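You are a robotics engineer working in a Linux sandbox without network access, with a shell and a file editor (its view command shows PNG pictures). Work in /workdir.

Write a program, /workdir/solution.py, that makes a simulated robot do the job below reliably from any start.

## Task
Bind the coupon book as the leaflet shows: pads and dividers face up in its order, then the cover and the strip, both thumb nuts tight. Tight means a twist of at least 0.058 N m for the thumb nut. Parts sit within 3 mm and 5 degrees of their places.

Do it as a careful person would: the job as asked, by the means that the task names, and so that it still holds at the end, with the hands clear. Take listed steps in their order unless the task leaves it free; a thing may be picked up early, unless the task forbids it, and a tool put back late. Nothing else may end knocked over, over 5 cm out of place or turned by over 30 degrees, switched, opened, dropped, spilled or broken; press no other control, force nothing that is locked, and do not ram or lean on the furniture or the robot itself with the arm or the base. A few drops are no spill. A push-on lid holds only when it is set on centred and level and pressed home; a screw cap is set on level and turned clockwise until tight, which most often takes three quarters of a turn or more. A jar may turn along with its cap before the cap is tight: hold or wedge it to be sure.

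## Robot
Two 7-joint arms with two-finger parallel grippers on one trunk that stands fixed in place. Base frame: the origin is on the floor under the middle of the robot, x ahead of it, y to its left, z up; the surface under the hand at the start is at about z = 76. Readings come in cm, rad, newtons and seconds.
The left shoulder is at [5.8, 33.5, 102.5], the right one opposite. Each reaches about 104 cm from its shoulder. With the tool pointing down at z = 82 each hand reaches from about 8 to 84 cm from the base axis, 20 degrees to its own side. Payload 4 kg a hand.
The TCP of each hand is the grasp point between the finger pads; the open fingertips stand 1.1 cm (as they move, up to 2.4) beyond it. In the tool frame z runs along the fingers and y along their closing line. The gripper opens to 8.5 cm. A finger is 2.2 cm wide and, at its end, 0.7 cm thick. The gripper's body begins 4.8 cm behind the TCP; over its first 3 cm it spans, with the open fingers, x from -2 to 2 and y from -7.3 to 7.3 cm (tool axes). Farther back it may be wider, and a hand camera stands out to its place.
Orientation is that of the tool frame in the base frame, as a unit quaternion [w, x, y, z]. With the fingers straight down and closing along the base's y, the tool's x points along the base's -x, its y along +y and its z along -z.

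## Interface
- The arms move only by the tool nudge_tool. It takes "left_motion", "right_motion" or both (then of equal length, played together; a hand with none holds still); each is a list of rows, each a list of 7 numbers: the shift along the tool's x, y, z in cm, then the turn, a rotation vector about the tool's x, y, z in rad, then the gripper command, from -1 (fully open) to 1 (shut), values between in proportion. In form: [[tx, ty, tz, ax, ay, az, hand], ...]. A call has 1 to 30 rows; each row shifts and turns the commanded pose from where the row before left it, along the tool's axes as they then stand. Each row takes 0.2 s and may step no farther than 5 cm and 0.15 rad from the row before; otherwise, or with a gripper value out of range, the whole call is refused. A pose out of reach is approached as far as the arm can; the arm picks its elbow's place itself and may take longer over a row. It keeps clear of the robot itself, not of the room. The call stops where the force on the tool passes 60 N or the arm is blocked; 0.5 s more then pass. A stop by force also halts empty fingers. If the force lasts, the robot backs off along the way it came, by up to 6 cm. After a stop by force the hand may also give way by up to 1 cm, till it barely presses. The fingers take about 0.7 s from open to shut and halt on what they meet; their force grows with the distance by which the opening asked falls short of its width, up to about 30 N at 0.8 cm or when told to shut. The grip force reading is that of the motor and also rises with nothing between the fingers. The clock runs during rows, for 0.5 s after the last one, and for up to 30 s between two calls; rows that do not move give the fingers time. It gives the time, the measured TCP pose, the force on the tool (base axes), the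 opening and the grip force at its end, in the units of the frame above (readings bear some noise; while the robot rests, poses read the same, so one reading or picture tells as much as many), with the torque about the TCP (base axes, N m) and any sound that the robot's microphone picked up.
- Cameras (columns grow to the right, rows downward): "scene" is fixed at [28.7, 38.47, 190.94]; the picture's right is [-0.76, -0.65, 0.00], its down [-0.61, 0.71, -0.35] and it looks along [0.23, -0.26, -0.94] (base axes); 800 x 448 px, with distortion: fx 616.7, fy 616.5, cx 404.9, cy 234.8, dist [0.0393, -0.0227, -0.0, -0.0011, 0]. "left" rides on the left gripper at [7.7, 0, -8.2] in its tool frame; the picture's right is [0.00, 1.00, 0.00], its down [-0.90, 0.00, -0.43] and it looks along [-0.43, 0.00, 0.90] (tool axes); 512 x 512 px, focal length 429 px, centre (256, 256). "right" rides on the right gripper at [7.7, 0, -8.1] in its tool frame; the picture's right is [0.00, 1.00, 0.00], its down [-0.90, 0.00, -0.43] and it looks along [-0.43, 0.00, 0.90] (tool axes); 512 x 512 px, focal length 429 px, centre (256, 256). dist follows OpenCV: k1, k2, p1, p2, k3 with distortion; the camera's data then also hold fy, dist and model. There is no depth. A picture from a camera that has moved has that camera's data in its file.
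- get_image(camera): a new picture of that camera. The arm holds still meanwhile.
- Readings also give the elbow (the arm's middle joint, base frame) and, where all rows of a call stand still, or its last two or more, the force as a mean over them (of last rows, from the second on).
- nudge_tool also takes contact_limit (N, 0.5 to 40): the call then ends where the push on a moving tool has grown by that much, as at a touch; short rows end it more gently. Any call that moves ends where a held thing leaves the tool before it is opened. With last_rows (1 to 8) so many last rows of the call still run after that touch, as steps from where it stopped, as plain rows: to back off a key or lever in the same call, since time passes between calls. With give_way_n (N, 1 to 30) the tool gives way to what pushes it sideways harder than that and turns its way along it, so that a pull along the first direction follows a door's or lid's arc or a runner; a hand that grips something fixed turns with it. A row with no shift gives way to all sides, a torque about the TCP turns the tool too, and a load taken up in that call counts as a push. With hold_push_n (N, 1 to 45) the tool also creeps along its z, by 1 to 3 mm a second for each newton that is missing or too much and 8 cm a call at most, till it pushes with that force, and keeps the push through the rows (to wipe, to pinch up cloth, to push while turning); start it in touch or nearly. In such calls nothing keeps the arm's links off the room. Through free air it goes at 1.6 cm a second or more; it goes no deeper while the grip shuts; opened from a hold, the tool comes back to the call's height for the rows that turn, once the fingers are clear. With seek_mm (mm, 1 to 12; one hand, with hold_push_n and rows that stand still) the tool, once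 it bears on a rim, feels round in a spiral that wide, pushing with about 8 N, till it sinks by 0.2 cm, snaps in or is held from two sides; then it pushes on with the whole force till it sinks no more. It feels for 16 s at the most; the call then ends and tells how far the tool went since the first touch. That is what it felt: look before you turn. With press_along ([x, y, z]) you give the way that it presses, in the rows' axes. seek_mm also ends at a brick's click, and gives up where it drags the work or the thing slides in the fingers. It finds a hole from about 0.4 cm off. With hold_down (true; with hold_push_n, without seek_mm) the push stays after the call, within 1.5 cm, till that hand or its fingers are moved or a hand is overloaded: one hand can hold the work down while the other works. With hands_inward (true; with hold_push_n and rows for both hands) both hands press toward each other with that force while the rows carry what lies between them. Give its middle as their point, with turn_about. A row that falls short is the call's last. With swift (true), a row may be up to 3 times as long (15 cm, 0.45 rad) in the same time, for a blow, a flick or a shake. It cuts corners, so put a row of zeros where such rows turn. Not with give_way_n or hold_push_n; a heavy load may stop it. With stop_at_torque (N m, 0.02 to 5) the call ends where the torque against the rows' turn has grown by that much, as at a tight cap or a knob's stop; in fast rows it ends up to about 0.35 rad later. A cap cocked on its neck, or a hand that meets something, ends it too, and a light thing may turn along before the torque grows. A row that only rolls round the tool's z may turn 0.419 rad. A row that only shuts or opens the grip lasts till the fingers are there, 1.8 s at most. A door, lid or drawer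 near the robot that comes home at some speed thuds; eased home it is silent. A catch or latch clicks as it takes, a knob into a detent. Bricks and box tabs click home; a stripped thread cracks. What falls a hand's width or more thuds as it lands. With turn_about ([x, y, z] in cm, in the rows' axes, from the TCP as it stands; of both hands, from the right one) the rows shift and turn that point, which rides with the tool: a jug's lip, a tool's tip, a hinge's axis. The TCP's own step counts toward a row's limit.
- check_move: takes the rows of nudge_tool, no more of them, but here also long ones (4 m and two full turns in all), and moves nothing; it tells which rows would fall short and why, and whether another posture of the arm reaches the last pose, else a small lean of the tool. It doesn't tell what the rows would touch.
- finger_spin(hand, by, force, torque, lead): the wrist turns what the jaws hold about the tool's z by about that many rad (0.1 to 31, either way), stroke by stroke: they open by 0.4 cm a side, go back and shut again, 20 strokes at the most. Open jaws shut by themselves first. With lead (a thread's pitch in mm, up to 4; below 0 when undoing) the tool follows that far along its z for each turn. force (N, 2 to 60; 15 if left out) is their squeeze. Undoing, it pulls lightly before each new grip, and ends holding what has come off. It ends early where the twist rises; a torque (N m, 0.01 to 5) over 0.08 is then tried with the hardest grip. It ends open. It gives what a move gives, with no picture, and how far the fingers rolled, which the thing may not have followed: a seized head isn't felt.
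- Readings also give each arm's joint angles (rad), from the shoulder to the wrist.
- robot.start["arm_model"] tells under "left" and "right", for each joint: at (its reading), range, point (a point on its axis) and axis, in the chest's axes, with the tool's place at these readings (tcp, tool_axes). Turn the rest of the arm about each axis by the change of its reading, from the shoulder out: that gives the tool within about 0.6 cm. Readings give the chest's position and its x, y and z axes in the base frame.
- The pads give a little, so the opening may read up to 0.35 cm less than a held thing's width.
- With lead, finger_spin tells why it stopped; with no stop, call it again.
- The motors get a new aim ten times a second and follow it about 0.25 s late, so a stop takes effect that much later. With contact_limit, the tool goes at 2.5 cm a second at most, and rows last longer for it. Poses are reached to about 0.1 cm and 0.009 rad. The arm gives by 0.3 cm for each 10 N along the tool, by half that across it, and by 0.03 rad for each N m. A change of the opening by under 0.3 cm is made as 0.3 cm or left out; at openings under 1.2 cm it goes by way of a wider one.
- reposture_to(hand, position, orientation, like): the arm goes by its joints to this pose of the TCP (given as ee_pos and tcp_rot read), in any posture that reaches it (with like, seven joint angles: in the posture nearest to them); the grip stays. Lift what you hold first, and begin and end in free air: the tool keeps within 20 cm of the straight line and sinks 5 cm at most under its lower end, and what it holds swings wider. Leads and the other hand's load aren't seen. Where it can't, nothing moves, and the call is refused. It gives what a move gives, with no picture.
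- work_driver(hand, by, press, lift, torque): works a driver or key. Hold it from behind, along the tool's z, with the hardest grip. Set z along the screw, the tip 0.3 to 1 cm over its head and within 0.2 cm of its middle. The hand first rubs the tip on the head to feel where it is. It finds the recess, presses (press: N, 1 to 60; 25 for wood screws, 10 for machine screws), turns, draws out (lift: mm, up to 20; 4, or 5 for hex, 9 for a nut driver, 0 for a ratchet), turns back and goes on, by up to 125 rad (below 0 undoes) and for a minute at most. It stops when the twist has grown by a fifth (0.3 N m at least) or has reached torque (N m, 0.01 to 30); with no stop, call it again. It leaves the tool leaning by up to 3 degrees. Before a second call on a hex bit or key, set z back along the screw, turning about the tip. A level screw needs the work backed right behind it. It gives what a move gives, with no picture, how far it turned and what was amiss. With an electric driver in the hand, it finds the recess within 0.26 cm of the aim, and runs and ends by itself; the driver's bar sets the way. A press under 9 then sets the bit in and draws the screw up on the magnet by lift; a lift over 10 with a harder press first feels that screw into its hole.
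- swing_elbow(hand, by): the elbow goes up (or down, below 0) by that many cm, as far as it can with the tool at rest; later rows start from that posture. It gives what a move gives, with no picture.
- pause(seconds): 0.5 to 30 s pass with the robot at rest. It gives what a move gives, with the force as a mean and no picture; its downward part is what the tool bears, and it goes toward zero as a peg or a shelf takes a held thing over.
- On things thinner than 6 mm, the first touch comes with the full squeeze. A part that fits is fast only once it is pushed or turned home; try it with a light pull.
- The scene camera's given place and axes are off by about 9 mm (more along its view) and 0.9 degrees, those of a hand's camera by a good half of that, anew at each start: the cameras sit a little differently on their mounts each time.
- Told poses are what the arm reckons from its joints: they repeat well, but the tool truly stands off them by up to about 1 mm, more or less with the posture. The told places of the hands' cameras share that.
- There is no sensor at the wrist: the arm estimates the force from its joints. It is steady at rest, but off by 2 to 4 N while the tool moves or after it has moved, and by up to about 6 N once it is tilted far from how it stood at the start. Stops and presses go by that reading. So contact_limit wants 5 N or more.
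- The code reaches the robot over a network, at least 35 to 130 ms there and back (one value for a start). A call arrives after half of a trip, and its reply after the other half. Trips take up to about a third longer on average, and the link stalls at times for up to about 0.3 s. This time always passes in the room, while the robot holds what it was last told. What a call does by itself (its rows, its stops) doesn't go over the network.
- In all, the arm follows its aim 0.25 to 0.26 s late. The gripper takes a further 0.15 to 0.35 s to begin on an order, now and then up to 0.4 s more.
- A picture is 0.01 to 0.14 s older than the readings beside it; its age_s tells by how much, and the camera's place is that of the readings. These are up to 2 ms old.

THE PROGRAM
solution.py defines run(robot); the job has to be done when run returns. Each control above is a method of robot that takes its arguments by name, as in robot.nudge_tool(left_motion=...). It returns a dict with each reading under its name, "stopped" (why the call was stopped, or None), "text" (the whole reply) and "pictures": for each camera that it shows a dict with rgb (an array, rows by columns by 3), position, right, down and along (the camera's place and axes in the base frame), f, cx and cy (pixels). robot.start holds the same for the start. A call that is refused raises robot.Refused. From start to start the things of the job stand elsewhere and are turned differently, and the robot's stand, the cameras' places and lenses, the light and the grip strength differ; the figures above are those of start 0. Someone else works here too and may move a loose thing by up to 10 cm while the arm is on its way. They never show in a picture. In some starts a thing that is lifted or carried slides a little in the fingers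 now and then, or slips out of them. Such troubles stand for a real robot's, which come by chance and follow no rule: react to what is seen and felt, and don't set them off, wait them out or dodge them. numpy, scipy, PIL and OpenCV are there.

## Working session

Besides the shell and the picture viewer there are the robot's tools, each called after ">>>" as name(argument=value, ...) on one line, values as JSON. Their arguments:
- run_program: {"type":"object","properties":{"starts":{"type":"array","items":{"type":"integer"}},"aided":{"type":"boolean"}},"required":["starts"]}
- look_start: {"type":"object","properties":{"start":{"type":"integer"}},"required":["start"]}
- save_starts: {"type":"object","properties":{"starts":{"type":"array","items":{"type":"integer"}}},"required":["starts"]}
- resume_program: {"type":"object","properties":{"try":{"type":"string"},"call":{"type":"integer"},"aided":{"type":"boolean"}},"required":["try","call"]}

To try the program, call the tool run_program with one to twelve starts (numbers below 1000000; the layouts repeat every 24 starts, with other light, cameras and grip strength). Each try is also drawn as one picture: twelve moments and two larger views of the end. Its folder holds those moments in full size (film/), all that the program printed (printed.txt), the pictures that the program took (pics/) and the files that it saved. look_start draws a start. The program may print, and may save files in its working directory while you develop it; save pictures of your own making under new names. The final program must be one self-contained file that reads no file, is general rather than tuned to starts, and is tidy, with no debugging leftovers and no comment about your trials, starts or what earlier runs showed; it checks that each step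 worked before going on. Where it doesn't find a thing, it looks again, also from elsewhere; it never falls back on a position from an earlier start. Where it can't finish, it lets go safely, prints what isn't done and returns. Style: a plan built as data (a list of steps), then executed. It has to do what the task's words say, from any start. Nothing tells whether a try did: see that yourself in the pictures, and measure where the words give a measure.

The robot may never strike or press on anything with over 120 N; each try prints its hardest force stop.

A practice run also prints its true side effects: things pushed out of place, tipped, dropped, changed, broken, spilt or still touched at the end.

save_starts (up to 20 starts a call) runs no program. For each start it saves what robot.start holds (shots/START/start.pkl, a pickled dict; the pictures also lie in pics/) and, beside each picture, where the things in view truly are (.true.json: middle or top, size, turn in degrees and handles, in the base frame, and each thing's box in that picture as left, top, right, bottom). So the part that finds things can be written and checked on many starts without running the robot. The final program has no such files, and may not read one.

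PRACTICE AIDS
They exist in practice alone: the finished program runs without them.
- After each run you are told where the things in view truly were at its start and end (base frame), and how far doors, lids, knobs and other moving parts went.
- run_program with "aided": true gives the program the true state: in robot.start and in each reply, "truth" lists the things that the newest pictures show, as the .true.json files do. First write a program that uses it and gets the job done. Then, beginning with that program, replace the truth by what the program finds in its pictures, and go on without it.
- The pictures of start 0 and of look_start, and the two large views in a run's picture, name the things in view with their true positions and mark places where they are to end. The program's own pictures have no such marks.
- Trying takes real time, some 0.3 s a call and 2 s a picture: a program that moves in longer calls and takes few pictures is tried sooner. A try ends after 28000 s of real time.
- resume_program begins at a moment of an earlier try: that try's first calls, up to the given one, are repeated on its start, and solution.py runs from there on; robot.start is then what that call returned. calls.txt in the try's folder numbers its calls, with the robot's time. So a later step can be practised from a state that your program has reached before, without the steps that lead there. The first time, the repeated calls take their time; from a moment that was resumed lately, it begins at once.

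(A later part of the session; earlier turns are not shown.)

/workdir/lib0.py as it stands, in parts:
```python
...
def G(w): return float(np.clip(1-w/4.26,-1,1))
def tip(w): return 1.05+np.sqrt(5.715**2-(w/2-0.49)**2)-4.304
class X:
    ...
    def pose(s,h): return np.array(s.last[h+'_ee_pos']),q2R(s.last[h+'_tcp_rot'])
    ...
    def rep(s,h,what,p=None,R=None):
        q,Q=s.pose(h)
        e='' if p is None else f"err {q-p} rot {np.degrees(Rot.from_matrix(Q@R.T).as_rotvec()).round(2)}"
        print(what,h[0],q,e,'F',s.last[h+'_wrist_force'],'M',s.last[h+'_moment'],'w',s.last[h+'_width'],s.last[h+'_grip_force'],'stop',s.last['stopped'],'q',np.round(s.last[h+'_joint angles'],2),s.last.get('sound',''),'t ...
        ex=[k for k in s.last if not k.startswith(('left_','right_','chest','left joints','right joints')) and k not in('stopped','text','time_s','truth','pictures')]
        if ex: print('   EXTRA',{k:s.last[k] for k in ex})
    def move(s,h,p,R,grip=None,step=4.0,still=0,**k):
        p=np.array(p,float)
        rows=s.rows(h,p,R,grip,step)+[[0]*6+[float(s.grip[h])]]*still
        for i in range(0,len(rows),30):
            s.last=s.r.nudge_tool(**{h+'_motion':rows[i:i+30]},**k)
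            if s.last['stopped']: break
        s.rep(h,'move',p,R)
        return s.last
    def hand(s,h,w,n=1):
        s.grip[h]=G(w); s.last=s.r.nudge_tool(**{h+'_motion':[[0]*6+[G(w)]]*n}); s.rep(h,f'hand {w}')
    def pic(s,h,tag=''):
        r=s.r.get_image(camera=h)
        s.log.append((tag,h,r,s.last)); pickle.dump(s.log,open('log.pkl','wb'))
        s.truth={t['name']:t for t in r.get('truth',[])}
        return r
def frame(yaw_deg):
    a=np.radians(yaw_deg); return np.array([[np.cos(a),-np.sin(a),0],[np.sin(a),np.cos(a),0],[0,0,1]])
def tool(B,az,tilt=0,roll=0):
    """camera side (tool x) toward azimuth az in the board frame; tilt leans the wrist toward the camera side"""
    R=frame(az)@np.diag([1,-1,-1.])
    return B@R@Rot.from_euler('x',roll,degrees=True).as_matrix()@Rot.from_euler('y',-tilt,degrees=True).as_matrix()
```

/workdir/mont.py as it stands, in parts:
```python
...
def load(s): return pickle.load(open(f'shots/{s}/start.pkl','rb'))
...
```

View /workdir/tmp/a.png

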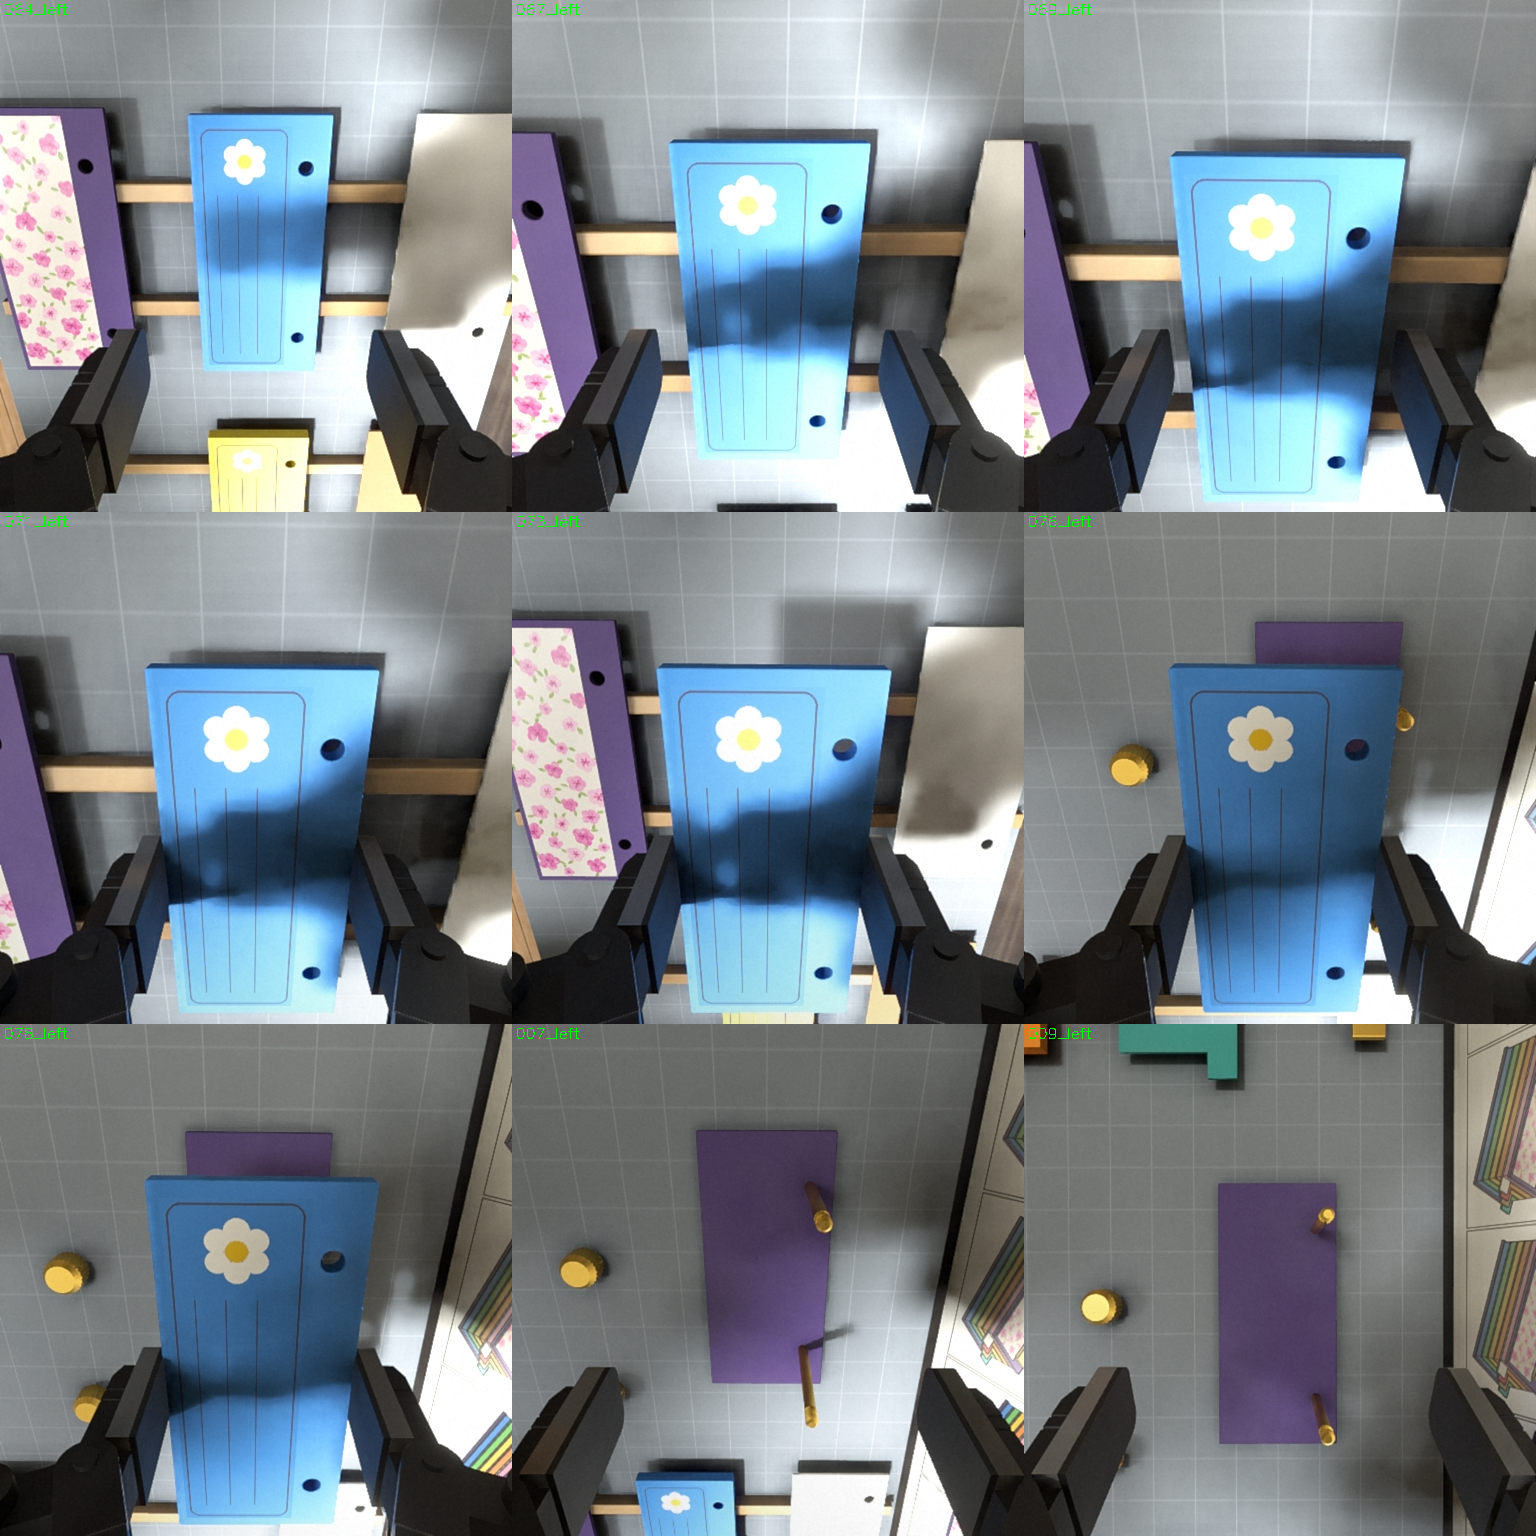

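```bash
cd /workdir; cat > crop.py <<'E'
import sys,cv2,numpy as np
# usage: crop.py cols scale half file:x:y ...
c=int(sys.argv[1]); s=float(sys.argv[2]); r=int(sys.argv[3])
ims=[]
for a in sys.argv[4:]:
    f,x,y=a.split(':'); im=cv2.imread(f); x=int(x);y=int(y)
    im=cv2.copyMakeBorder(im,r,r,r,r,cv2.BORDER_CONSTANT)[y:y+2*r,x:x+2*r]
    ims.append(cv2.resize(im,None,fx=s,fy=s,interpolation=cv2.INTER_CUBIC))
while len(ims)%c: ims.append(ims[0]*0)
cv2.imwrite('/workdir/tmp/a.png',np.vstack([np.hstack(ims[i:i+c]) for i in range(0,len(ims),c)]))
E
P=runs/005_start9/pics; python3 crop.py 3 6 42 $P/007_left.png:308:185 $P/007_left.png:297:370 $P/009_left.png:300:197 $P/009_left.png:300:397 $P/076_left.png:355:225 $P/076_left.png:325:445 $P/078_left.png:333:238 $P/078_left.png:66:250 $P/071_left.png:333:238
```

```text
(no output)
```

View /workdir/tmp/a.png

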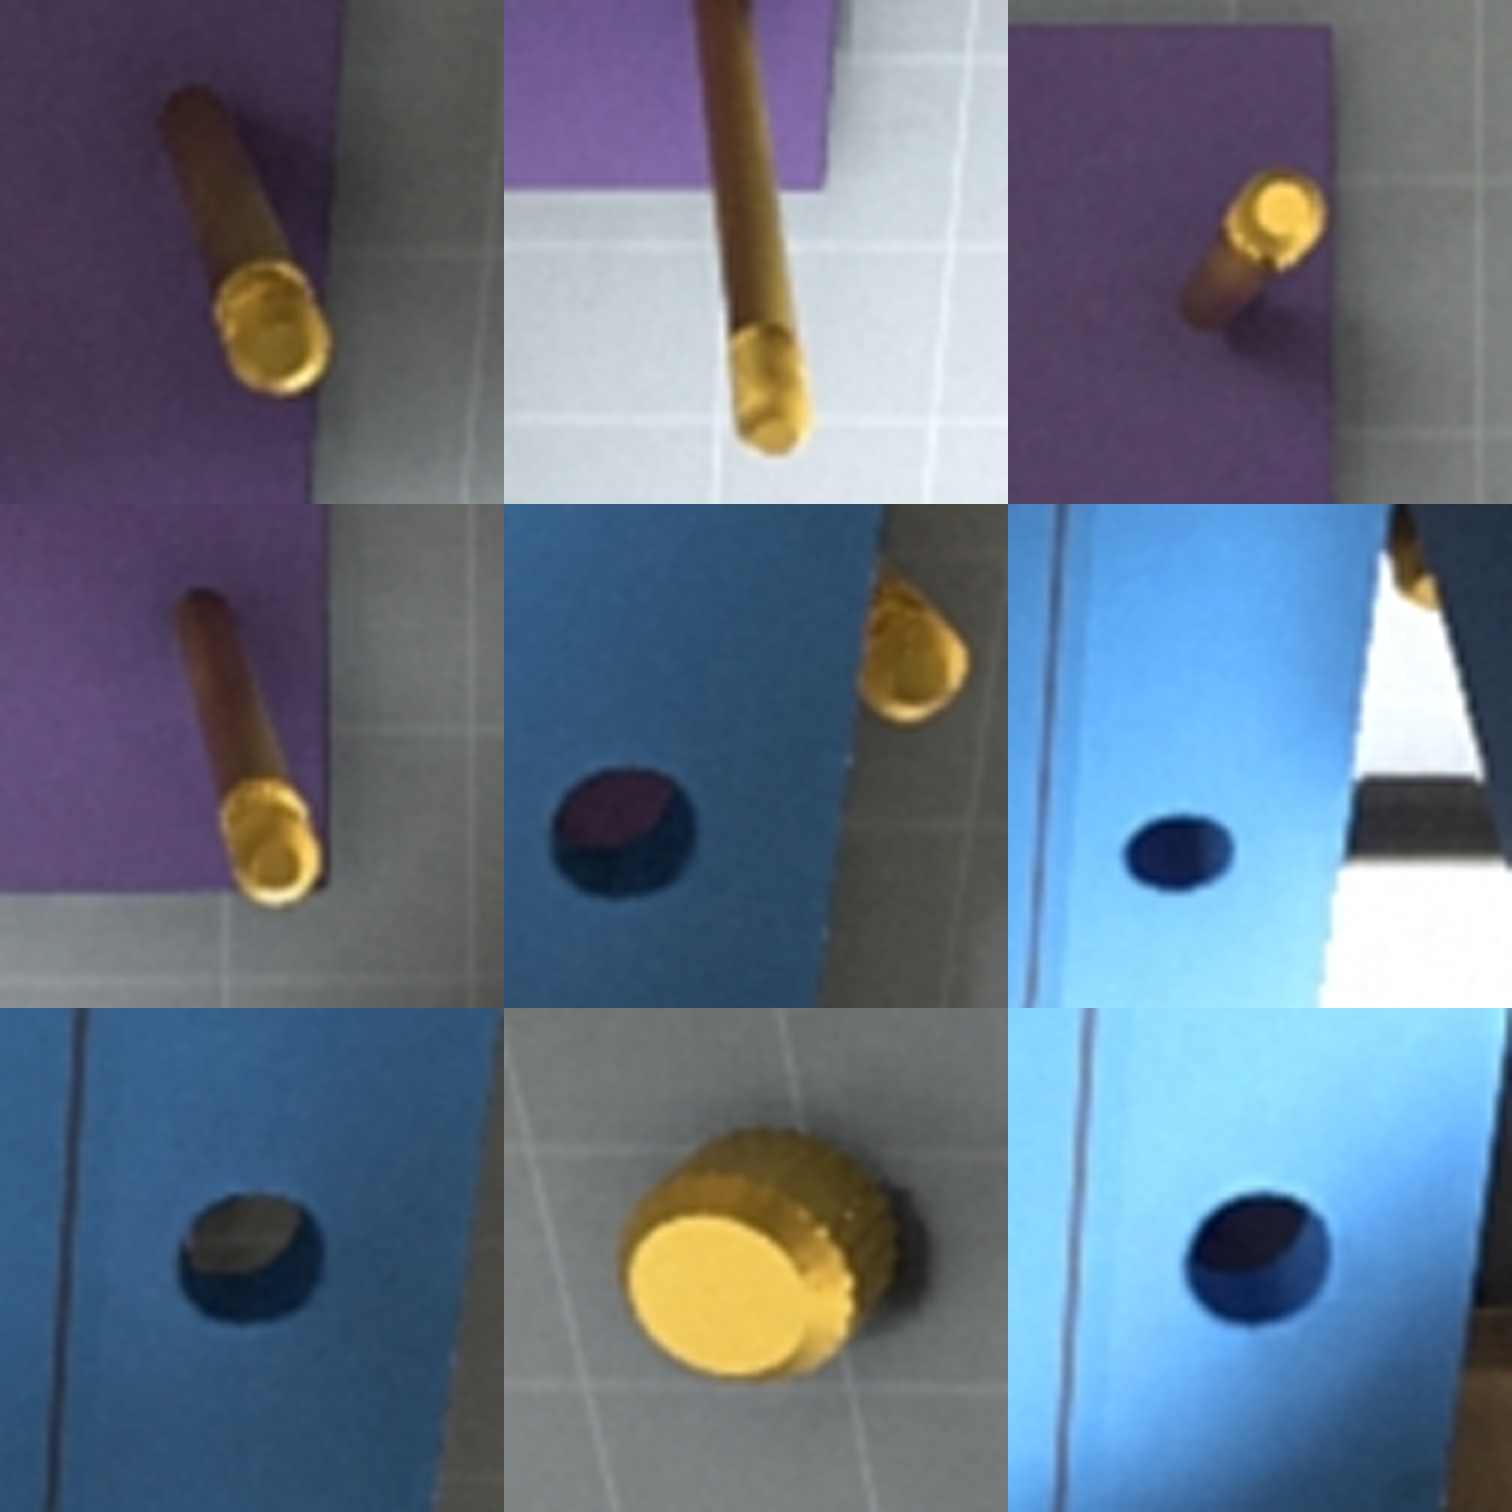

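```bash
cd /workdir; cat > vis0.py <<'E'
import numpy as np, cv2
from scipy.spatial.transform import Rotation as Rot
from scipy.optimize import least_squares
def T(R=np.eye(3),p=(0,0,0)):
    M=np.eye(4);M[:3,:3]=R;M[:3,3]=p;return M
def Tv(v): return T(Rot.from_rotvec(v[3:]).as_matrix(),v[:3])
def inv(M): return T(M[:3,:3].T,-M[:3,:3].T@M[:3,3])
def ap(M,p): return p@M[:3,:3].T+M[:3,3]
def camT(c): return T(Rot.from_matrix(np.array([c['right'],c['down'],c['along']]).T).as_matrix(),c['position'])
def proj(p,f=428.6): return p[:,:2]/p[:,2:]*f+255.5
def seg(a,b,step=0.25,m=0.15):
    a=np.array(a,float);b=np.array(b,float);L=np.linalg.norm(b-a);n=max(2,int(L/step))
    return a+np.linspace(m/L,1-m/L,n)[:,None]*(b-a),np.tile((b-a)/L,(n,1))
def ring(c,r,a0=0,a1=2*np.pi,n=24):
    a=a0+(np.arange(n)+.5)/n*(a1-a0); return np.array(c)+r*np.c_[np.cos(a),np.sin(a),0*a],np.c_[-np.sin(a),np.cos(a),0*a]
def measure(img,px,nrm,rng):
    s=np.arange(-rng,rng+.01,.5); t=np.c_[-nrm[:,1],nrm[:,0]]
    prof=0
    for k in (-1,0,1):
        g=(px+k*t)[:,None]+s[None,:,None]*nrm[:,None]
        prof=prof+cv2.remap(img,g[...,0].astype('f4'),g[...,1].astype('f4'),cv2.INTER_CUBIC,borderMode=cv2.BORDER_REPLICATE)/3
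    d=np.linalg.norm(prof[:,2:]-prof[:,:-2],axis=2); s=s[1:-1]
    w=d*np.exp(-.5*(s/rng*1.3)**2); w[:,0]=w[:,-1]=0
    pk=(d[:,1:-1]>=d[:,2:])&(d[:,1:-1]>=d[:,:-2]); w[:,1:-1]*=pk
    i=np.clip(w.argmax(1),1,len(s)-2); r=np.arange(len(px)); a,b,c=d[r,i-1],d[r,i],d[r,i+1]
    return s[i]+.5*np.clip(.5*(a-c)/(a-2*b+c-1e-6),-1,1),w[r,i]
E
cat > t2.py <<'E'
from vis0 import *; from lib0 import *
import sys
log=[l for l in pickle.load(open('runs/005_start9/log.pkl','rb')) if l[0]=='cal']
mode=sys.argv[1]
M0=T(np.array([[0,1,0],[-np.cos(.4451),0,-np.sin(.4451)],[-np.sin(.4451),0,np.cos(.4451)]]).T,(7.7,0,-8.1))
views=[]
for tag,h,r,l in log:
    c=r['pictures'][h]; 
    C=camT(c) if mode=='cam' else T(camT(c)[:3,:3]@M0[:3,:3].T,l[h+'_ee_pos'])@M0
    views.append((cv2.GaussianBlur(c['rgb'].astype('f4'),(0,0),.6),C))
def model(g,eye):
    th,pu,pv,pr,H,ch,tr=g
    E=[];lab=[]
    cs=np.array([[-6.2,-2.8],[6.2,-2.8],[6.2,2.8],[-6.2,2.8]])
    for i in range(4):
        a,b=cs[i],cs[(i+1)%4]; n=np.array([b[1]-a[1],a[0]-b[0]]); z=0 if (eye[:2]-a)@n>0 else th
        E.append(seg([*a,z],[*b,z]));lab+= [i]*len(E[-1][0])
    for u in(-pu,pu):
        c=np.array([u,pv]); d=eye[:2]-c; an=np.arctan2(d[1],d[0])
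        for sg in(-1,1):
            e=c+pr*np.array([np.cos(an+sg*np.pi/2),np.sin(an+sg*np.pi/2)])
            E.append((np.c_[np.tile(e,(20,1)),np.linspace(th+.2,H-.4,20)],np.tile([0,0,1.],(20,1))));lab+=[4]*20
        E.append(ring([*c,th],pr,an-1.3,an+1.3,8));lab+=[5]*8
        E.append(ring([*c,H],tr,an+np.pi-.8,an+np.pi+.8,6));lab+=[6]*6
    return np.vstack([e[0] for e in E]),np.vstack([e[1] for e in E]),np.array(lab)
x=np.r_[np.zeros(6),44.5,36,76.6,-np.pi/2,.3,4,1.9,.25,5.4,.1,.17]
def geo(x,C,eye=None):
    O=Tv(np.r_[x[6:9],0,0,x[9]]); M=inv(C@Tv(x[:6]))@O
    e=inv(M)[:3,3] if eye is None else eye
    P,t,lab=model(x[10:],e); p=proj(ap(M,P)); q=proj(ap(M,P+.01*t))-p; q/=np.linalg.norm(q,axis=1)[:,None]
    return p,np.c_[q[:,1],-q[:,0]],lab,e
for rng in (25,20,12,8,5,3,3,3):
    obs=[]
    for img,C in views:
        p,n,lab,e=geo(x,C); s,w=measure(img,p,n,rng); ok=(w>4)&(p>3).all(1)&(p<508).all(1)
        if rng>6: ok&=lab<4
        obs.append((p+s[:,None]*n,n,ok,e,lab))
    x0=x.copy()
    def res(x): return np.concatenate([((geo(x,C,o[3])[0]-o[0])*o[1]).sum(1)[o[2]] for (img,C),o in zip(views,obs)]+[(x-x0)[10:]*(300 if rng>6 else 1)])
    x=least_squares(res,x,loss='cauchy',f_scale=max(.5,rng/6),max_nfev=15).x
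    print(rng,x[:3],np.degrees(x[3:6]),x[6:9],np.degrees(x[9]),x[10:],np.median(np.abs(res(x))))
ims=[]
for (img,C),o in zip(views,obs):
    def r1(d):
        y=x.copy();y[6:10]+=d; return ((geo(y,C,o[3])[0]-o[0])*o[1]).sum(1)[o[2]]
    d=least_squares(r1,np.zeros(4),loss='cauchy',f_scale=.5).x
    print('view off',d[:3],np.degrees(d[3]).round(2),np.median(np.abs(r1(d))).round(2),[np.median(r1(d)[o[4][o[2]]==k]).round(2) for k in range(7)])
E
python3 t2.py cam;python3 t2.py tcp
```

```text
25 [-0.118 -0.255 -0.509] [-0.03   0.078 -0.076] [44.412 36.082 76.589] -90.0763229615979 [0.194 4.    1.9   0.25  5.4   0.1   0.17 ] 0.2697815944199359
20 [-0.049 -0.283 -0.516] [-0.087 -0.111  0.047] [44.41  36.089 76.597] -90.27318334893423 [0.19 4.   1.9  0.25 5.4  0.1  0.17] 0.2989832874853268
12 [-0.051 -0.275 -0.511] [-0.071 -0.1    0.022] [44.412 36.087 76.597] -90.26262601959286 [0.187 4.    1.9   0.25  5.4   0.1   0.17 ] 0.27981370771461733
8 [-0.064 -0.251 -0.508] [-0.013 -0.063  0.004] [44.414 36.085 76.596] -90.25377887939143 [0.184 4.    1.9   0.25  5.4   0.1   0.17 ] 0.24544044036393736
5 [-0.094 -0.252 -0.499] [-0.014  0.024 -0.059] [44.415 36.082 76.612] -90.2037463412261 [0.165 3.996 1.796 0.228 5.211 0.1   0.222] 0.2801243415294406
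3 [-0.101 -0.253 -0.52 ] [-0.031  0.046 -0.113] [44.416 36.08  76.586] -90.14069212010143 [0.207 3.997 1.794 0.228 5.334 0.1   0.178] 0.25863789286634875
3 [-0.105 -0.255 -0.524] [-0.041  0.057 -0.12 ] [44.416 36.079 76.579] -90.1275360384275 [0.218 3.998 1.794 0.228 5.35  0.1   0.176] 0.25267116888198543
3 [-0.105 -0.255 -0.525] [-0.042  0.057 -0.12 ] [44.416 36.079 76.578] -90.12653510549778 [0.22  3.997 1.794 0.228 5.35  0.1   0.176] 0.25545401110104615
view off [-0.022 -0.004  0.002] -0.05 0.2 [np.float64(0.02), np.float64(-0.15), np.float64(0.1), np.float64(-0.05), np.float64(0.07), np.float64(-0.2), np.float64(0.52)]
view off [-0.006  0.027  0.006] -0.04 0.19 [np.float64(0.0), np.float64(-0.12), np.float64(0.12), np.float64(-0.03), np.float64(0.04), np.float64(-0.21), np.float64(0.7)]
view off [ 0.008 -0.01   0.024] 0.03 0.21 [np.float64(0.1), np.float64(-0.1), np.float64(0.28), np.float64(-0.05), np.float64(-0.01), np.float64(-0.14), np.float64(-0.57)]
view off [-0.008 -0.022 -0.004] -0.03 0.18 [np.float64(0.0), np.float64(-0.16), np.float64(0.18), np.float64(0.07), np.float64(0.07), np.float64(-0.32), np.float64(-0.06)]
view off [ 0.001  0.018 -0.011] -0.04 0.17 [np.float64(0.11), np.float64(-0.25), np.float64(0.07), np.float64(-0.04), np.float64(0.02), np.float64(-0.48), np.float64(0.09)]
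view off [-0.001 -0.004 -0.012] -0.03 0.13 [np.float64(-0.07), np.float64(-0.09), np.float64(-0.05), np.float64(0.01), np.float64(-0.04), np.float64(-0.3), np.float64(0.13)]
view off [-0.003  0.018 -0.002] 0.02 0.1 [np.float64(0.03), np.float64(-0.04), np.float64(0.05), np.float64(-0.13), np.float64(0.02), np.float64(-0.18), np.float64(0.06)]
view off [ 0.003 -0.019  0.016] 0.07 0.14 [np.float64(0.1), np.float64(-0.14), np.float64(0.03), np.float64(-0.02), np.float64(0.03), np.float64(0.01), np.float64(-0.51)]
view off [-0.004 -0.008 -0.017] -0.02 0.12 [np.float64(-0.03), np.float64(-0.05), np.float64(-1.51), np.float64(-0.08), np.float64(0.01), np.float64(-0.14), np.float64(0.09)]
view off [ 0.02  -0.003  0.025] -0.05 0.19 [np.float64(0.08), np.float64(-0.24), np.float64(0.18), np.float64(0.0), np.float64(0.03), np.float64(-0.26), np.float64(0.75)]
25 [-0.058 -0.267 -0.615] [-0.162 -0.088 -0.007] [44.512 36.    76.589] -90.18312064706133 [0.295 4.    1.9   0.25  5.4   0.1   0.17 ] 0.3489786551444963
20 [-0.024 -0.279 -0.606] [-0.183 -0.177  0.007] [44.513 35.999 76.592] -90.24868648065613 [0.288 4.    1.9   0.25  5.4   0.1   0.17 ] 0.34483977054234694
12 [-0.003 -0.177 -0.517] [ 0.103 -0.224  0.067] [44.52  35.998 76.761] -90.35849791743316 [0.054 4.    1.9   0.25  5.4   0.1   0.17 ] 0.27693689541597455
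8 [-0.006 -0.164 -0.517] [ 0.14  -0.217  0.075] [44.52  35.999 76.758] -90.37490410876745 [0.054 4.    1.9   0.25  5.4   0.1   0.17 ] 0.2735452147117299
5 [-0.022 -0.206 -0.545] [ 0.017 -0.174  0.167] [44.521 35.993 76.706] -90.52683396139777 [0.132 3.993 1.8   0.227 5.205 0.1   0.218] 0.3145282787600341
3 [-0.035 -0.203 -0.56 ] [ 0.008 -0.136  0.102] [44.523 35.992 76.68 ] -90.4394302440019 [0.171 3.994 1.794 0.225 5.233 0.1   0.234] 0.2669372235268741
3 [-0.041 -0.21  -0.565] [-0.015 -0.12   0.086] [44.524 35.991 76.669] -90.41130729765617 [0.187 3.994 1.793 0.225 5.256 0.1   0.225] 0.2580363207746129
3 [-0.04  -0.207 -0.567] [-0.01  -0.122  0.079] [44.524 35.991 76.669] -90.40380203795814 [0.189 3.995 1.793 0.225 5.268 0.1   0.218] 0.26248010011040257
view off [0.003 0.013 0.021] -0.03 0.19 [np.float64(0.03), np.float64(-0.15), np.float64(0.08), np.float64(-0.08), np.float64(0.05), np.float64(-0.14), np.float64(0.23)]
view off [0.007 0.004 0.023] -0.01 0.18 [np.float64(0.0), np.float64(-0.17), np.float64(0.02), np.float64(-0.02), np.float64(0.0), np.float64(-0.3), np.float64(0.48)]
view off [-0.005 -0.002  0.008] 0.1 0.21 [np.float64(0.15), np.float64(-0.21), np.float64(0.21), np.float64(-0.07), np.float64(-0.04), np.float64(-0.05), np.float64(-0.89)]
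view off [ 0.005 -0.002  0.   ] -0.01 0.17 [np.float64(-0.04), np.float64(-0.18), np.float64(0.16), np.float64(0.1), np.float64(0.12), np.float64(-0.37), np.float64(0.21)]
view off [-0.022 -0.008 -0.019] 0.02 0.17 [np.float64(0.15), np.float64(-0.18), np.float64(0.07), np.float64(-0.15), np.float64(-0.03), np.float64(-0.43), np.float64(0.13)]
view off [-0.011 -0.013 -0.027] -0.02 0.14 [np.float64(0.0), np.float64(-0.14), np.float64(-0.01), np.float64(-0.04), np.float64(-0.03), np.float64(-0.29), np.float64(-0.12)]
view off [-0.017 -0.007  0.025] 0.08 0.13 [np.float64(0.12), np.float64(-0.16), np.float64(0.09), np.float64(-0.05), np.float64(0.02), np.float64(-0.21), np.float64(-0.11)]
view off [ 0.012 -0.001  0.018] 0.11 0.15 [np.float64(0.07), np.float64(-0.12), np.float64(0.09), np.float64(-0.04), np.float64(-0.01), np.float64(0.05), np.float64(-0.94)]
view off [-0.013  0.02  -0.028] 0.01 0.14 [np.float64(0.03), np.float64(-0.06), np.float64(-1.44), np.float64(-0.01), np.float64(0.0), np.float64(-0.15), np.float64(-0.11)]
view off [ 0.005  0.015 -0.002] -0.02 0.19 [np.float64(0.09), np.float64(-0.22), np.float64(0.12), np.float64(-0.04), np.float64(0.01), np.float64(-0.16), np.float64(0.33)]
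```

```bash
cd /workdir; cat > t3.py <<'E'
from vis0 import *; from lib0 import *
import sys
log=[l for l in pickle.load(open('runs/005_start9/log.pkl','rb')) if l[0] in('held','blue')]
M0=T(np.array([[0,1,0],[-np.cos(.4451),0,-np.sin(.4451)],[-np.sin(.4451),0,np.cos(.4451)]]).T,(7.7,0,-8.1))
dM=Tv(np.r_[-0.04,-0.25,-0.62,np.radians([-0.1,-0.1,0])])
def model(g,eye):
    th,pu,pv,pr,hw=g
    E=[];lab=[]
    cs=np.array([[-6.,-hw],[6.,-hw],[6.,hw],[-6.,hw]])
    for i in range(4):
        a,b=cs[i],cs[(i+1)%4]; n=np.array([b[1]-a[1],a[0]-b[0]]); z=-th if (eye[:2]-a)@n>0 else 0
        E.append(seg([*a,z],[*b,z]));lab+= [i]*len(E[-1][0])
    for k,u in enumerate((-pu,pu)):
        E.append(ring([u,pv,0],pr));lab+=[4+k]*24
    return np.vstack([e[0] for e in E]),np.vstack([e[1] for e in E]),np.array(lab)
for tag,h,r,l in log:
    c=r['pictures'][h]; H=T(camT(c)[:3,:3]@M0[:3,:3].T,l[h+'_ee_pos']); C=H@M0@dM
    img=cv2.GaussianBlur(c['rgb'].astype('f4'),(0,0),.6)
    O0=T(frame(-90),(40,18,78)) if tag=='blue' else H@T(np.diag([-1,1,-1.]),(0,0,1.27))
    x=np.r_[np.zeros(6),.6,4,1.8,.3,2.7]
    def geo(x,eye=None):
        M=inv(C)@O0@Tv(x[:6]); e=inv(M)[:3,3] if eye is None else eye
        P,t,lab=model(x[6:],e); p=proj(ap(M,P)); q=proj(ap(M,P+.01*t))-p; q/=np.linalg.norm(q,axis=1)[:,None]
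        return p,np.c_[q[:,1],-q[:,0]],lab,e
    for rng in (10,8,5,3,3,3):
        p,n,lab,e=geo(x); s,w=measure(img,p,n,rng); ok=(w>4)&(p>3).all(1)&(p<508).all(1); o=p+s[:,None]*n
        x0=x.copy()
        res=lambda x: np.r_[((geo(x,e)[0]-o)*n).sum(1)[ok],(x-x0)[6:]*np.array([300,1,1,1,300])*(300 if rng>6 else 1)]
        x=least_squares(res,x,loss='cauchy',f_scale=max(.4,rng/8),max_nfev=15).x
    O=O0@Tv(x[:6]); I=inv(H)@O
    print(tag,'world',O[:3,3],'hand',I[:3,3],np.degrees(x[3:6]),x[6:],np.median(np.abs(res(x))))
E
python3 t3.py
```

```text
blue world [40.021 17.896 77.821] hand [-0.048  0.089  8.129] [-0.559 -0.622 -0.318] [0.6   4.031 1.811 0.291 2.732] 0.09931147096559634Traceback (most recent call last):
  File "/workdir/t3.py", line 29, in <module>
    x=least_squares(res,x,loss='cauchy',f_scale=max(.4,rng/8),max_nfev=15).x
      ~~~~~~~~~~~~~^^^^^^^^^^^^^^^^^^^^^^^^^^^^^^^^^^^^^^^^^^^^^^^^^^^^^^^
    return func(*args, **kwargs)
    result = trf(vector_fun.fun, vector_fun.jac, x0, f0, J0, lb, ub, ftol, xtol,
                 gtol, max_nfev, x_scale, loss_function, tr_solver,
                 tr_options.copy(), verbose, callback=callback_wrapped)
    return trf_no_bounds(
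        fun, jac, x0, f0, J0, ftol, xtol, gtol, max_nfev, x_scale,
        loss_function, tr_solver, tr_options, verbose, callback=callback)
    f_new = fun(x_new)
    self._update_fun()
    ~~~~~~~~~~~~~~~~^^
    self.f = self.fun_wrapped(xp_copy(self.x))
             ~~~~~~~~~~~~~~~~^^^^^^^^^^^^^^^^^
    return np.atleast_1d(self.fun(x))
                         ~~~~~~~~^^^
    return self.f(x, *self.args, **self.kwargs)
           ~~~~~~^^^^^^^^^^^^^^^^^^^^^^^^^^^^^^
  File "/workdir/t3.py", line 28, in <lambda>
    res=lambda x: np.r_[((geo(x,e)[0]-o)*n).sum(1)[ok],(x-x0)[6:]*np.array([300,1,1,1,300])*(300 if rng>6 else 1)]
                          ~~~~~~~~~~~^~
ValueError: operands could not be broadcast together with shapes (188,2) (186,2) 
```

```bash
cd /workdir; sed -i 's/def seg(a,b,step=0.25,m=0.15):/def seg(a,b,n=30,m=0.15):/; s/;n=max(2,int(L\/step))//' vis0.py; python3 - <<'E'
s=open('t3.py').read()
s=s.replace("th,pu,pv,pr,hw=g","th,hl,pv,pr,hw=g;pu=4").replace("[[-6.,-hw],[6.,-hw],[6.,hw],[-6.,hw]]","[[-hl,-hw],[hl,-hw],[hl,hw],[-hl,hw]]").replace(".6,4,1.8,.3,2.7",".6,6,1.8,.3,2.7").replace("[300,1,1,1,300]","[1000,1,1,1,1]")
s+="""
    if l is log[1][3] or l is log[4][3]:
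        v=cv2.resize(c['rgb'][:,:,::-1],None,fx=3,fy=3,interpolation=cv2.INTER_CUBIC)
        for a in geo(x)[0]: cv2.circle(v,tuple(((a+.5)*3*16-8).astype(int)),20,(0,0,255),-1,cv2.LINE_AA,4)
        cv2.imwrite('tmp/a.png',v[350:,350:1200])
"""
open('t3.py','w').write(s)
E
python3 t3.py
```

```text
blue world [40.02  17.95  77.921] hand [0.006 0.087 8.029] [-0.439 -0.794 -0.319] [0.6   5.957 1.801 0.289 2.716] 0.10161401840559557
blue world [40.004 17.967 77.948] hand [-0.076 -0.032  3.051] [-0.558 -0.778 -0.368] [0.6   5.92  1.8   0.297 2.712] 0.1665690803870639
blue world [40.029 17.984 77.973] hand [-0.025  0.06   1.227] [-1.002 -0.469 -0.366] [0.6   5.891 1.788 0.298 2.699] 0.20793621522987762
held world [39.972 18.017 77.889] hand [ 0.008 -0.018  1.35 ] [ 2.702  0.076 -0.617] [0.6   5.836 1.827 0.296 2.716] 0.22128184341850266
held world [40.032 18.019 84.809] hand [-0.002  0.023  1.261] [-0.63  -0.049 -0.635] [0.6   5.982 1.788 0.3   2.693] 0.117625203946648
held world [42.782 36.043 83.973] hand [0.02  0.023 1.227] [-0.638  0.171 -0.636] [0.6   5.974 1.785 0.3   2.678] 0.08968504492209174
held world [44.613 35.983 84.055] hand [-0.033  0.028  1.275] [-1.187 -0.425 -0.675] [0.6   5.894 1.795 0.303 2.694] 0.23347754782602922
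```

View /workdir/tmp/a.png

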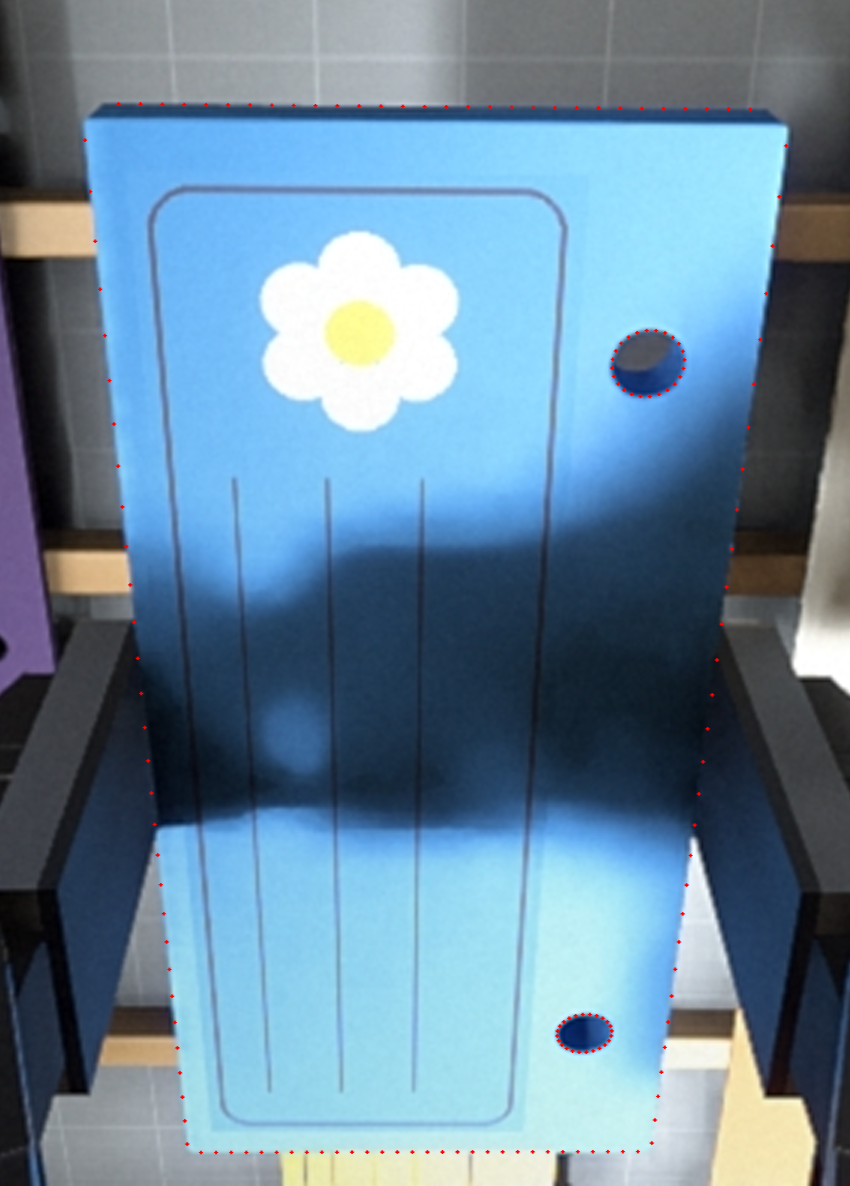

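```bash
cd /workdir; cat lib0.py > solution.py; cat >> solution.py <<'E'
def run(robot):
    x=X(robot); h='left'; x.grip[h]=G(5.1)
    o=np.array([48.72,53.99,0]); B=frame(-90)
    W=lambda u,v,z: o+B@np.array([u,v,z])
    R=tool(B,180.4)
    zt=82.0+0.6+1.26
    for du,dv in [(0,0),(0,.1),(0,.17),(0,.25),(0.15,0),(-.15,0),(0,-.17)]:
        print('offset',du,dv)
        x.move(h,W(18+du,-4.2+dv,zt+1.0),R); x.move(h,W(18+du,-4.2+dv,zt+.3),R,step=.15)
        p,Q=x.pose(h)
        x.last=robot.nudge_tool(left_motion=[[0,0,.1,0,0,0,G(5.1)]]*10,contact_limit=6); x.rep(h,'down',W(18+du,-4.2+dv,zt),R)
        r=x.pic(h,'ins'); print('   ',[(t['name'],t['centre'],t['yaw'],t['tilt']) for t in r['truth'] if t['name'] in('back cover','blue coupon pad')])
        x.last=robot.nudge_tool(left_motion=[[0,0,-.5,0,0,0,G(5.1)]]*3)
    x.move(h,W(18,-4.2,zt+1.0),R); x.move(h,W(18,-4.2,zt+.3),R,step=.15)
    x.last=robot.nudge_tool(left_motion=[[0,0,.1,0,0,0,G(5.1)]]*10,contact_limit=6); x.rep(h,'down',W(18,-4.2,zt),R)
    for i in range(4):
        x.last=robot.nudge_tool(left_motion=[[0,0,.3,0,0,0,G(5.1)]]*3,contact_limit=10); x.rep(h,'down',W(18,-4.2,zt),R)
    for i in range(4):
        x.last=robot.nudge_tool(left_motion=[[0,-.1,0,0,0,0,G(5.1)]],contact_limit=15); x.rep(h,'side',W(18,-4.2,zt),R)
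    r=x.pic(h,'ins'); print('   ',[(t['name'],t['centre'],t['yaw'],t['tilt']) for t in r['truth'] if t['name'] in('back cover','blue coupon pad')])
    x.last=robot.nudge_tool(left_motion=[[0,.4,0,0,0,0,G(5.1)]]); x.rep(h,'side',W(18,-4.2,zt),R)
    x.hand(h,6.4); r=x.pic(h,'ins'); print('   ',[(t['name'],t['centre'],t['yaw'],t['tilt']) for t in r['truth'] if t['name'] in('back cover','blue coupon pad')])
    x.move(h,W(18,-4.2,86),R); x.pic(h,'stack')
    R=tool(B,180)
    for (u,v,w) in [(0,-8.7,5.1),(-16.5,-17.4,0)]:
        x.move(h,W(u,v,86),R,grip=G(6.6)); x.pic(h,'div')
        x.move(h,W(u,v,77.15+tip(5.4)),R,step=1); x.hand(h,w); x.pic(h,'div')
        x.move(h,W(u,v,82),R,step=1); x.pic(h,'div')
        x.move(h,W(u,v,77.2+tip(5.4)),R,step=1); x.hand(h,6.6); x.move(h,W(u,v,86),R)
    x.pic(h,'div')
E
```

```text
(no output)
```

>>> resume_program(try="runs/005_start9", call=66, aided=true)

```text
start 9: the program ran to its end; ended at 148 s after 73 calls; force stops 0; side effects: none; picture: runs/006_start9/film.png
truly, at the start (base frame, cm): blue coupon pad middle [40.0, 18.0, 77.7], turned -90.0 degrees; teal tab divider middle [40.0, 53.4, 77.5], turned -90.0 degrees; green coupon pad middle [48.7, 70.5, 77.7], turned -90.0 degrees; brown tab divider middle [48.7, 0.9, 77.5], turned -90.0 degrees; yellow coupon pad middle [40.0, 1.5, 77.7], turned -90.0 degrees; red tab divider middle [31.3, 69.9, 77.5], turned -90.0 degrees; orange coupon pad middle [31.3, 54.0, 77.7], turned -90.0 degrees; white tab divider middle [48.7, 17.4, 77.5], turned -90.0 degrees; pink coupon pad middle [40.0, 70.5, 77.7], turned -90.0 degrees; floral front cover middle [31.3, 18.0, 77.5], turned -90.0 degrees; binding strip middle [48.7, 54.0, 77.5],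 turned -90.0 degrees; thumb nut middle [36.3, 36.4, 77.2], turned 120.0 degrees; thumb nut middle [36.3, 29.2, 77.2], turned 47.0 degrees; box lid middle [62.0, -1.0, 85.7], turned -90.0 degrees; gift box middle [62.0, -1.0, 80.8], turned -90.0 degrees; blue card offcut middle [66.0, 13.0, 76.0], turned -28.0 degrees
truly, at the end (base frame, cm): blue coupon pad middle [44.5, 36.0, 77.2], turned -90.0 degrees; teal tab divider middle [40.0, 53.3, 77.5], turned -90.0 degrees; green coupon pad middle [48.7, 70.5, 77.7], turned -90.0 degrees; brown tab divider middle [48.7, 0.9, 77.5], turned -90.0 degrees; red tab divider middle [31.4, 69.8, 77.5], turned -90.0 degrees; orange coupon pad middle [31.3, 54.0, 77.7], turned -90.0 degrees; white tab divider middle [48.7, 17.4, 77.5], turned -90.0 degrees; pink coupon pad middle [40.0, 70.5, 77.7], turned -90.0 degrees; floral front cover middle [31.3, 18.0, 77.5], turned -90.0 degrees; binding strip middle [48.7, 54.0, 77.5], turned -90.0 degrees; thumb nut middle [36.3, 36.4, 77.2], turned 120.0 degrees; thumb nut middle [36.3, 29.2, 77.2], turned 47.0 degrees; long marker cap middle [62.1, 68.2, 77.5], turned 83.0 degrees; lemon print bag clip lever middle [62.8, 78.2, 78.1], turned to -0.0 degrees (shut 0.0, open 20.0); lemon print bag clip middle [63.0, 78.3, 77.5], turned -69.0 degrees; grey floral bag clip lever middle [62.0, 81.8, 78.1], turned to -0.0 degrees (shut 0.0, open 20.0)
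truly, parts that move: top right drawer cabinet drawer slides from 0 (shut) to 315 (open) mm: 0 at the start, 0 to 0 on the way, 0 at the end; lemon print bag clip lever turns from 0 (shut) to 20 (open) degrees: -0 at the start, -0 to -0 on the way, -0 at the end; grey floral bag clip lever turns from 0 (shut) to 20 (open) degrees: -0 at the start, -0 to -0 on the way, -0 at the end
ve l [39.99 54.05 85.99] err [-0.03  0.06 -0.01] rot [ 0.    0.   -0.16] F [2.5, 0.5, 1.1] M [-0.15, 0.45, 0.03] w 6.72 0.0 stop None q [-0.56  0.46 -0.    1.94  0.    0.74 -1.01]  t 130.0
move l [40.03 53.98 79.13] err [ 0.01  -0.01  -0.036] rot [ 0.16  0.16 -0.16] F [2.5, -0.7, 0.3] M [0.01, 0.19, 0.23] w 6.72 0.1 stop None q [-0.55  0.61  0.01  2.   -0.    0.54 -1.02]  t 132.0
hand 5.1 l [40.02 53.97 79.16]  F [2.6, -0.7, 0.5] M [0.0, 0.21, 0.23] w 5.41 16.8 stop None q [-0.55  0.6   0.01  2.   -0.    0.54 -1.02]  t 133.2
move l [40.04 54.06 82.02] err [0.02 0.07 0.02] rot [-0.08 -0.08  0.4 ] F [3.1, 0.6, 1.0] M [-0.16, 0.41, -0.1] w 5.41 16.8 stop None q [-0.55  0.54  0.01  1.98 -0.01  0.62 -1.01]  t 134.6
move l [40.03 53.92 79.23] err [ 0.01  -0.07   0.014] rot [-0.24 -0.08 -0.16] F [0.8, 0.3, 0.0] M [-0.07, 0.19, 0.21] w 5.41 17.0 stop None q [-0.56  0.6  -0.01  2.    0.    0.54 -1.02]  t 135.8
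hand 6.6 l [40.03 53.92 79.23]  F [0.5, 0.5, 0.0] M [-0.06, 0.16, 0.19] w 6.6 0.1 stop None q [-0.56  0.6  -0.01  2.    0.    0.54 -1.02]  t 136.9
move l [40.07 53.99 86.08] err [0.05 0.   0.08] rot [0.24 0.08 0.  ] F [2.2, -0.8, -1.7] M [0.08, 0.41, -0.07] w 6.6 0.1 stop None q [-0.55  0.46  0.    1.94  0.    0.74 -1.02]  t 137.9
move l [31.25 70.5  85.94] err [-0.07  0.01 -0.06] rot [-0.08  0.24 -0.16] F [2.7, -0.2, 2.0] M [0.1, 0.14, 0.03] w 6.6 0.0 stop None q [-0.98  0.56  0.01  1.76 -0.    0.83 -0.58]  t 139.5
move l [31.36 70.5  79.17] err [0.04  0.01  0.004] rot [-0.08  0.24 -0.16] F [1.7, -1.1, -0.1] M [0.25, 0.28, 0.12] w 6.6 0.0 stop None q [-0.97  0.68  0.02  1.82 -0.01  0.65 -0.58]  t 141.5
hand 0 l [31.37 70.5  79.19]  F [1.8, -1.1, 1.9] M [0.25, 0.35, -0.01] w 5.41 36.4 stop None q [-0.97  0.68  0.01  1.82 -0.01  0.64 -0.58]  t 143.2
move l [31.28 70.51 81.9 ] err [-0.04  0.02 -0.1 ] rot [-0.32  0.    0.16] F [0.2, 1.3, 0.6] M [-0.14, 0.14, -0.05] w 5.41 36.4 stop None q [-0.97  0.63  0.02  1.8  -0.02  0.72 -0.57]  t 144.4
move l [31.3  70.47 79.33] err [-0.02  -0.02   0.114] rot [0.24 0.08 0.16] F [2.3, 1.1, -0.4] M [-0.26, 0.41, 0.03] w 5.41 36.7 stop None q [-0.96  0.67  0.03  1.83 -0.02  0.64 -0.58]  t 145.6
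hand 6.6 l [31.38 70.46 79.35]  F [2.2, 0.6, -0.3] M [-0.14, 0.47, -0.04] w 6.6 0.1 stop None q [-0.96  0.67  0.02  1.82 -0.02  0.64 -0.57]  t 146.8
move l [31.24 70.56 86.02] err [-0.08  0.07  0.02] rot [ 0.16 -0.16  0.16] F [1.0, 0.0, 0.1] M [0.05, 0.35, 0.06] w 6.6 0.0 stop None q [-0.98  0.55  0.01  1.77 -0.    0.82 -0.59]  t 147.9
```

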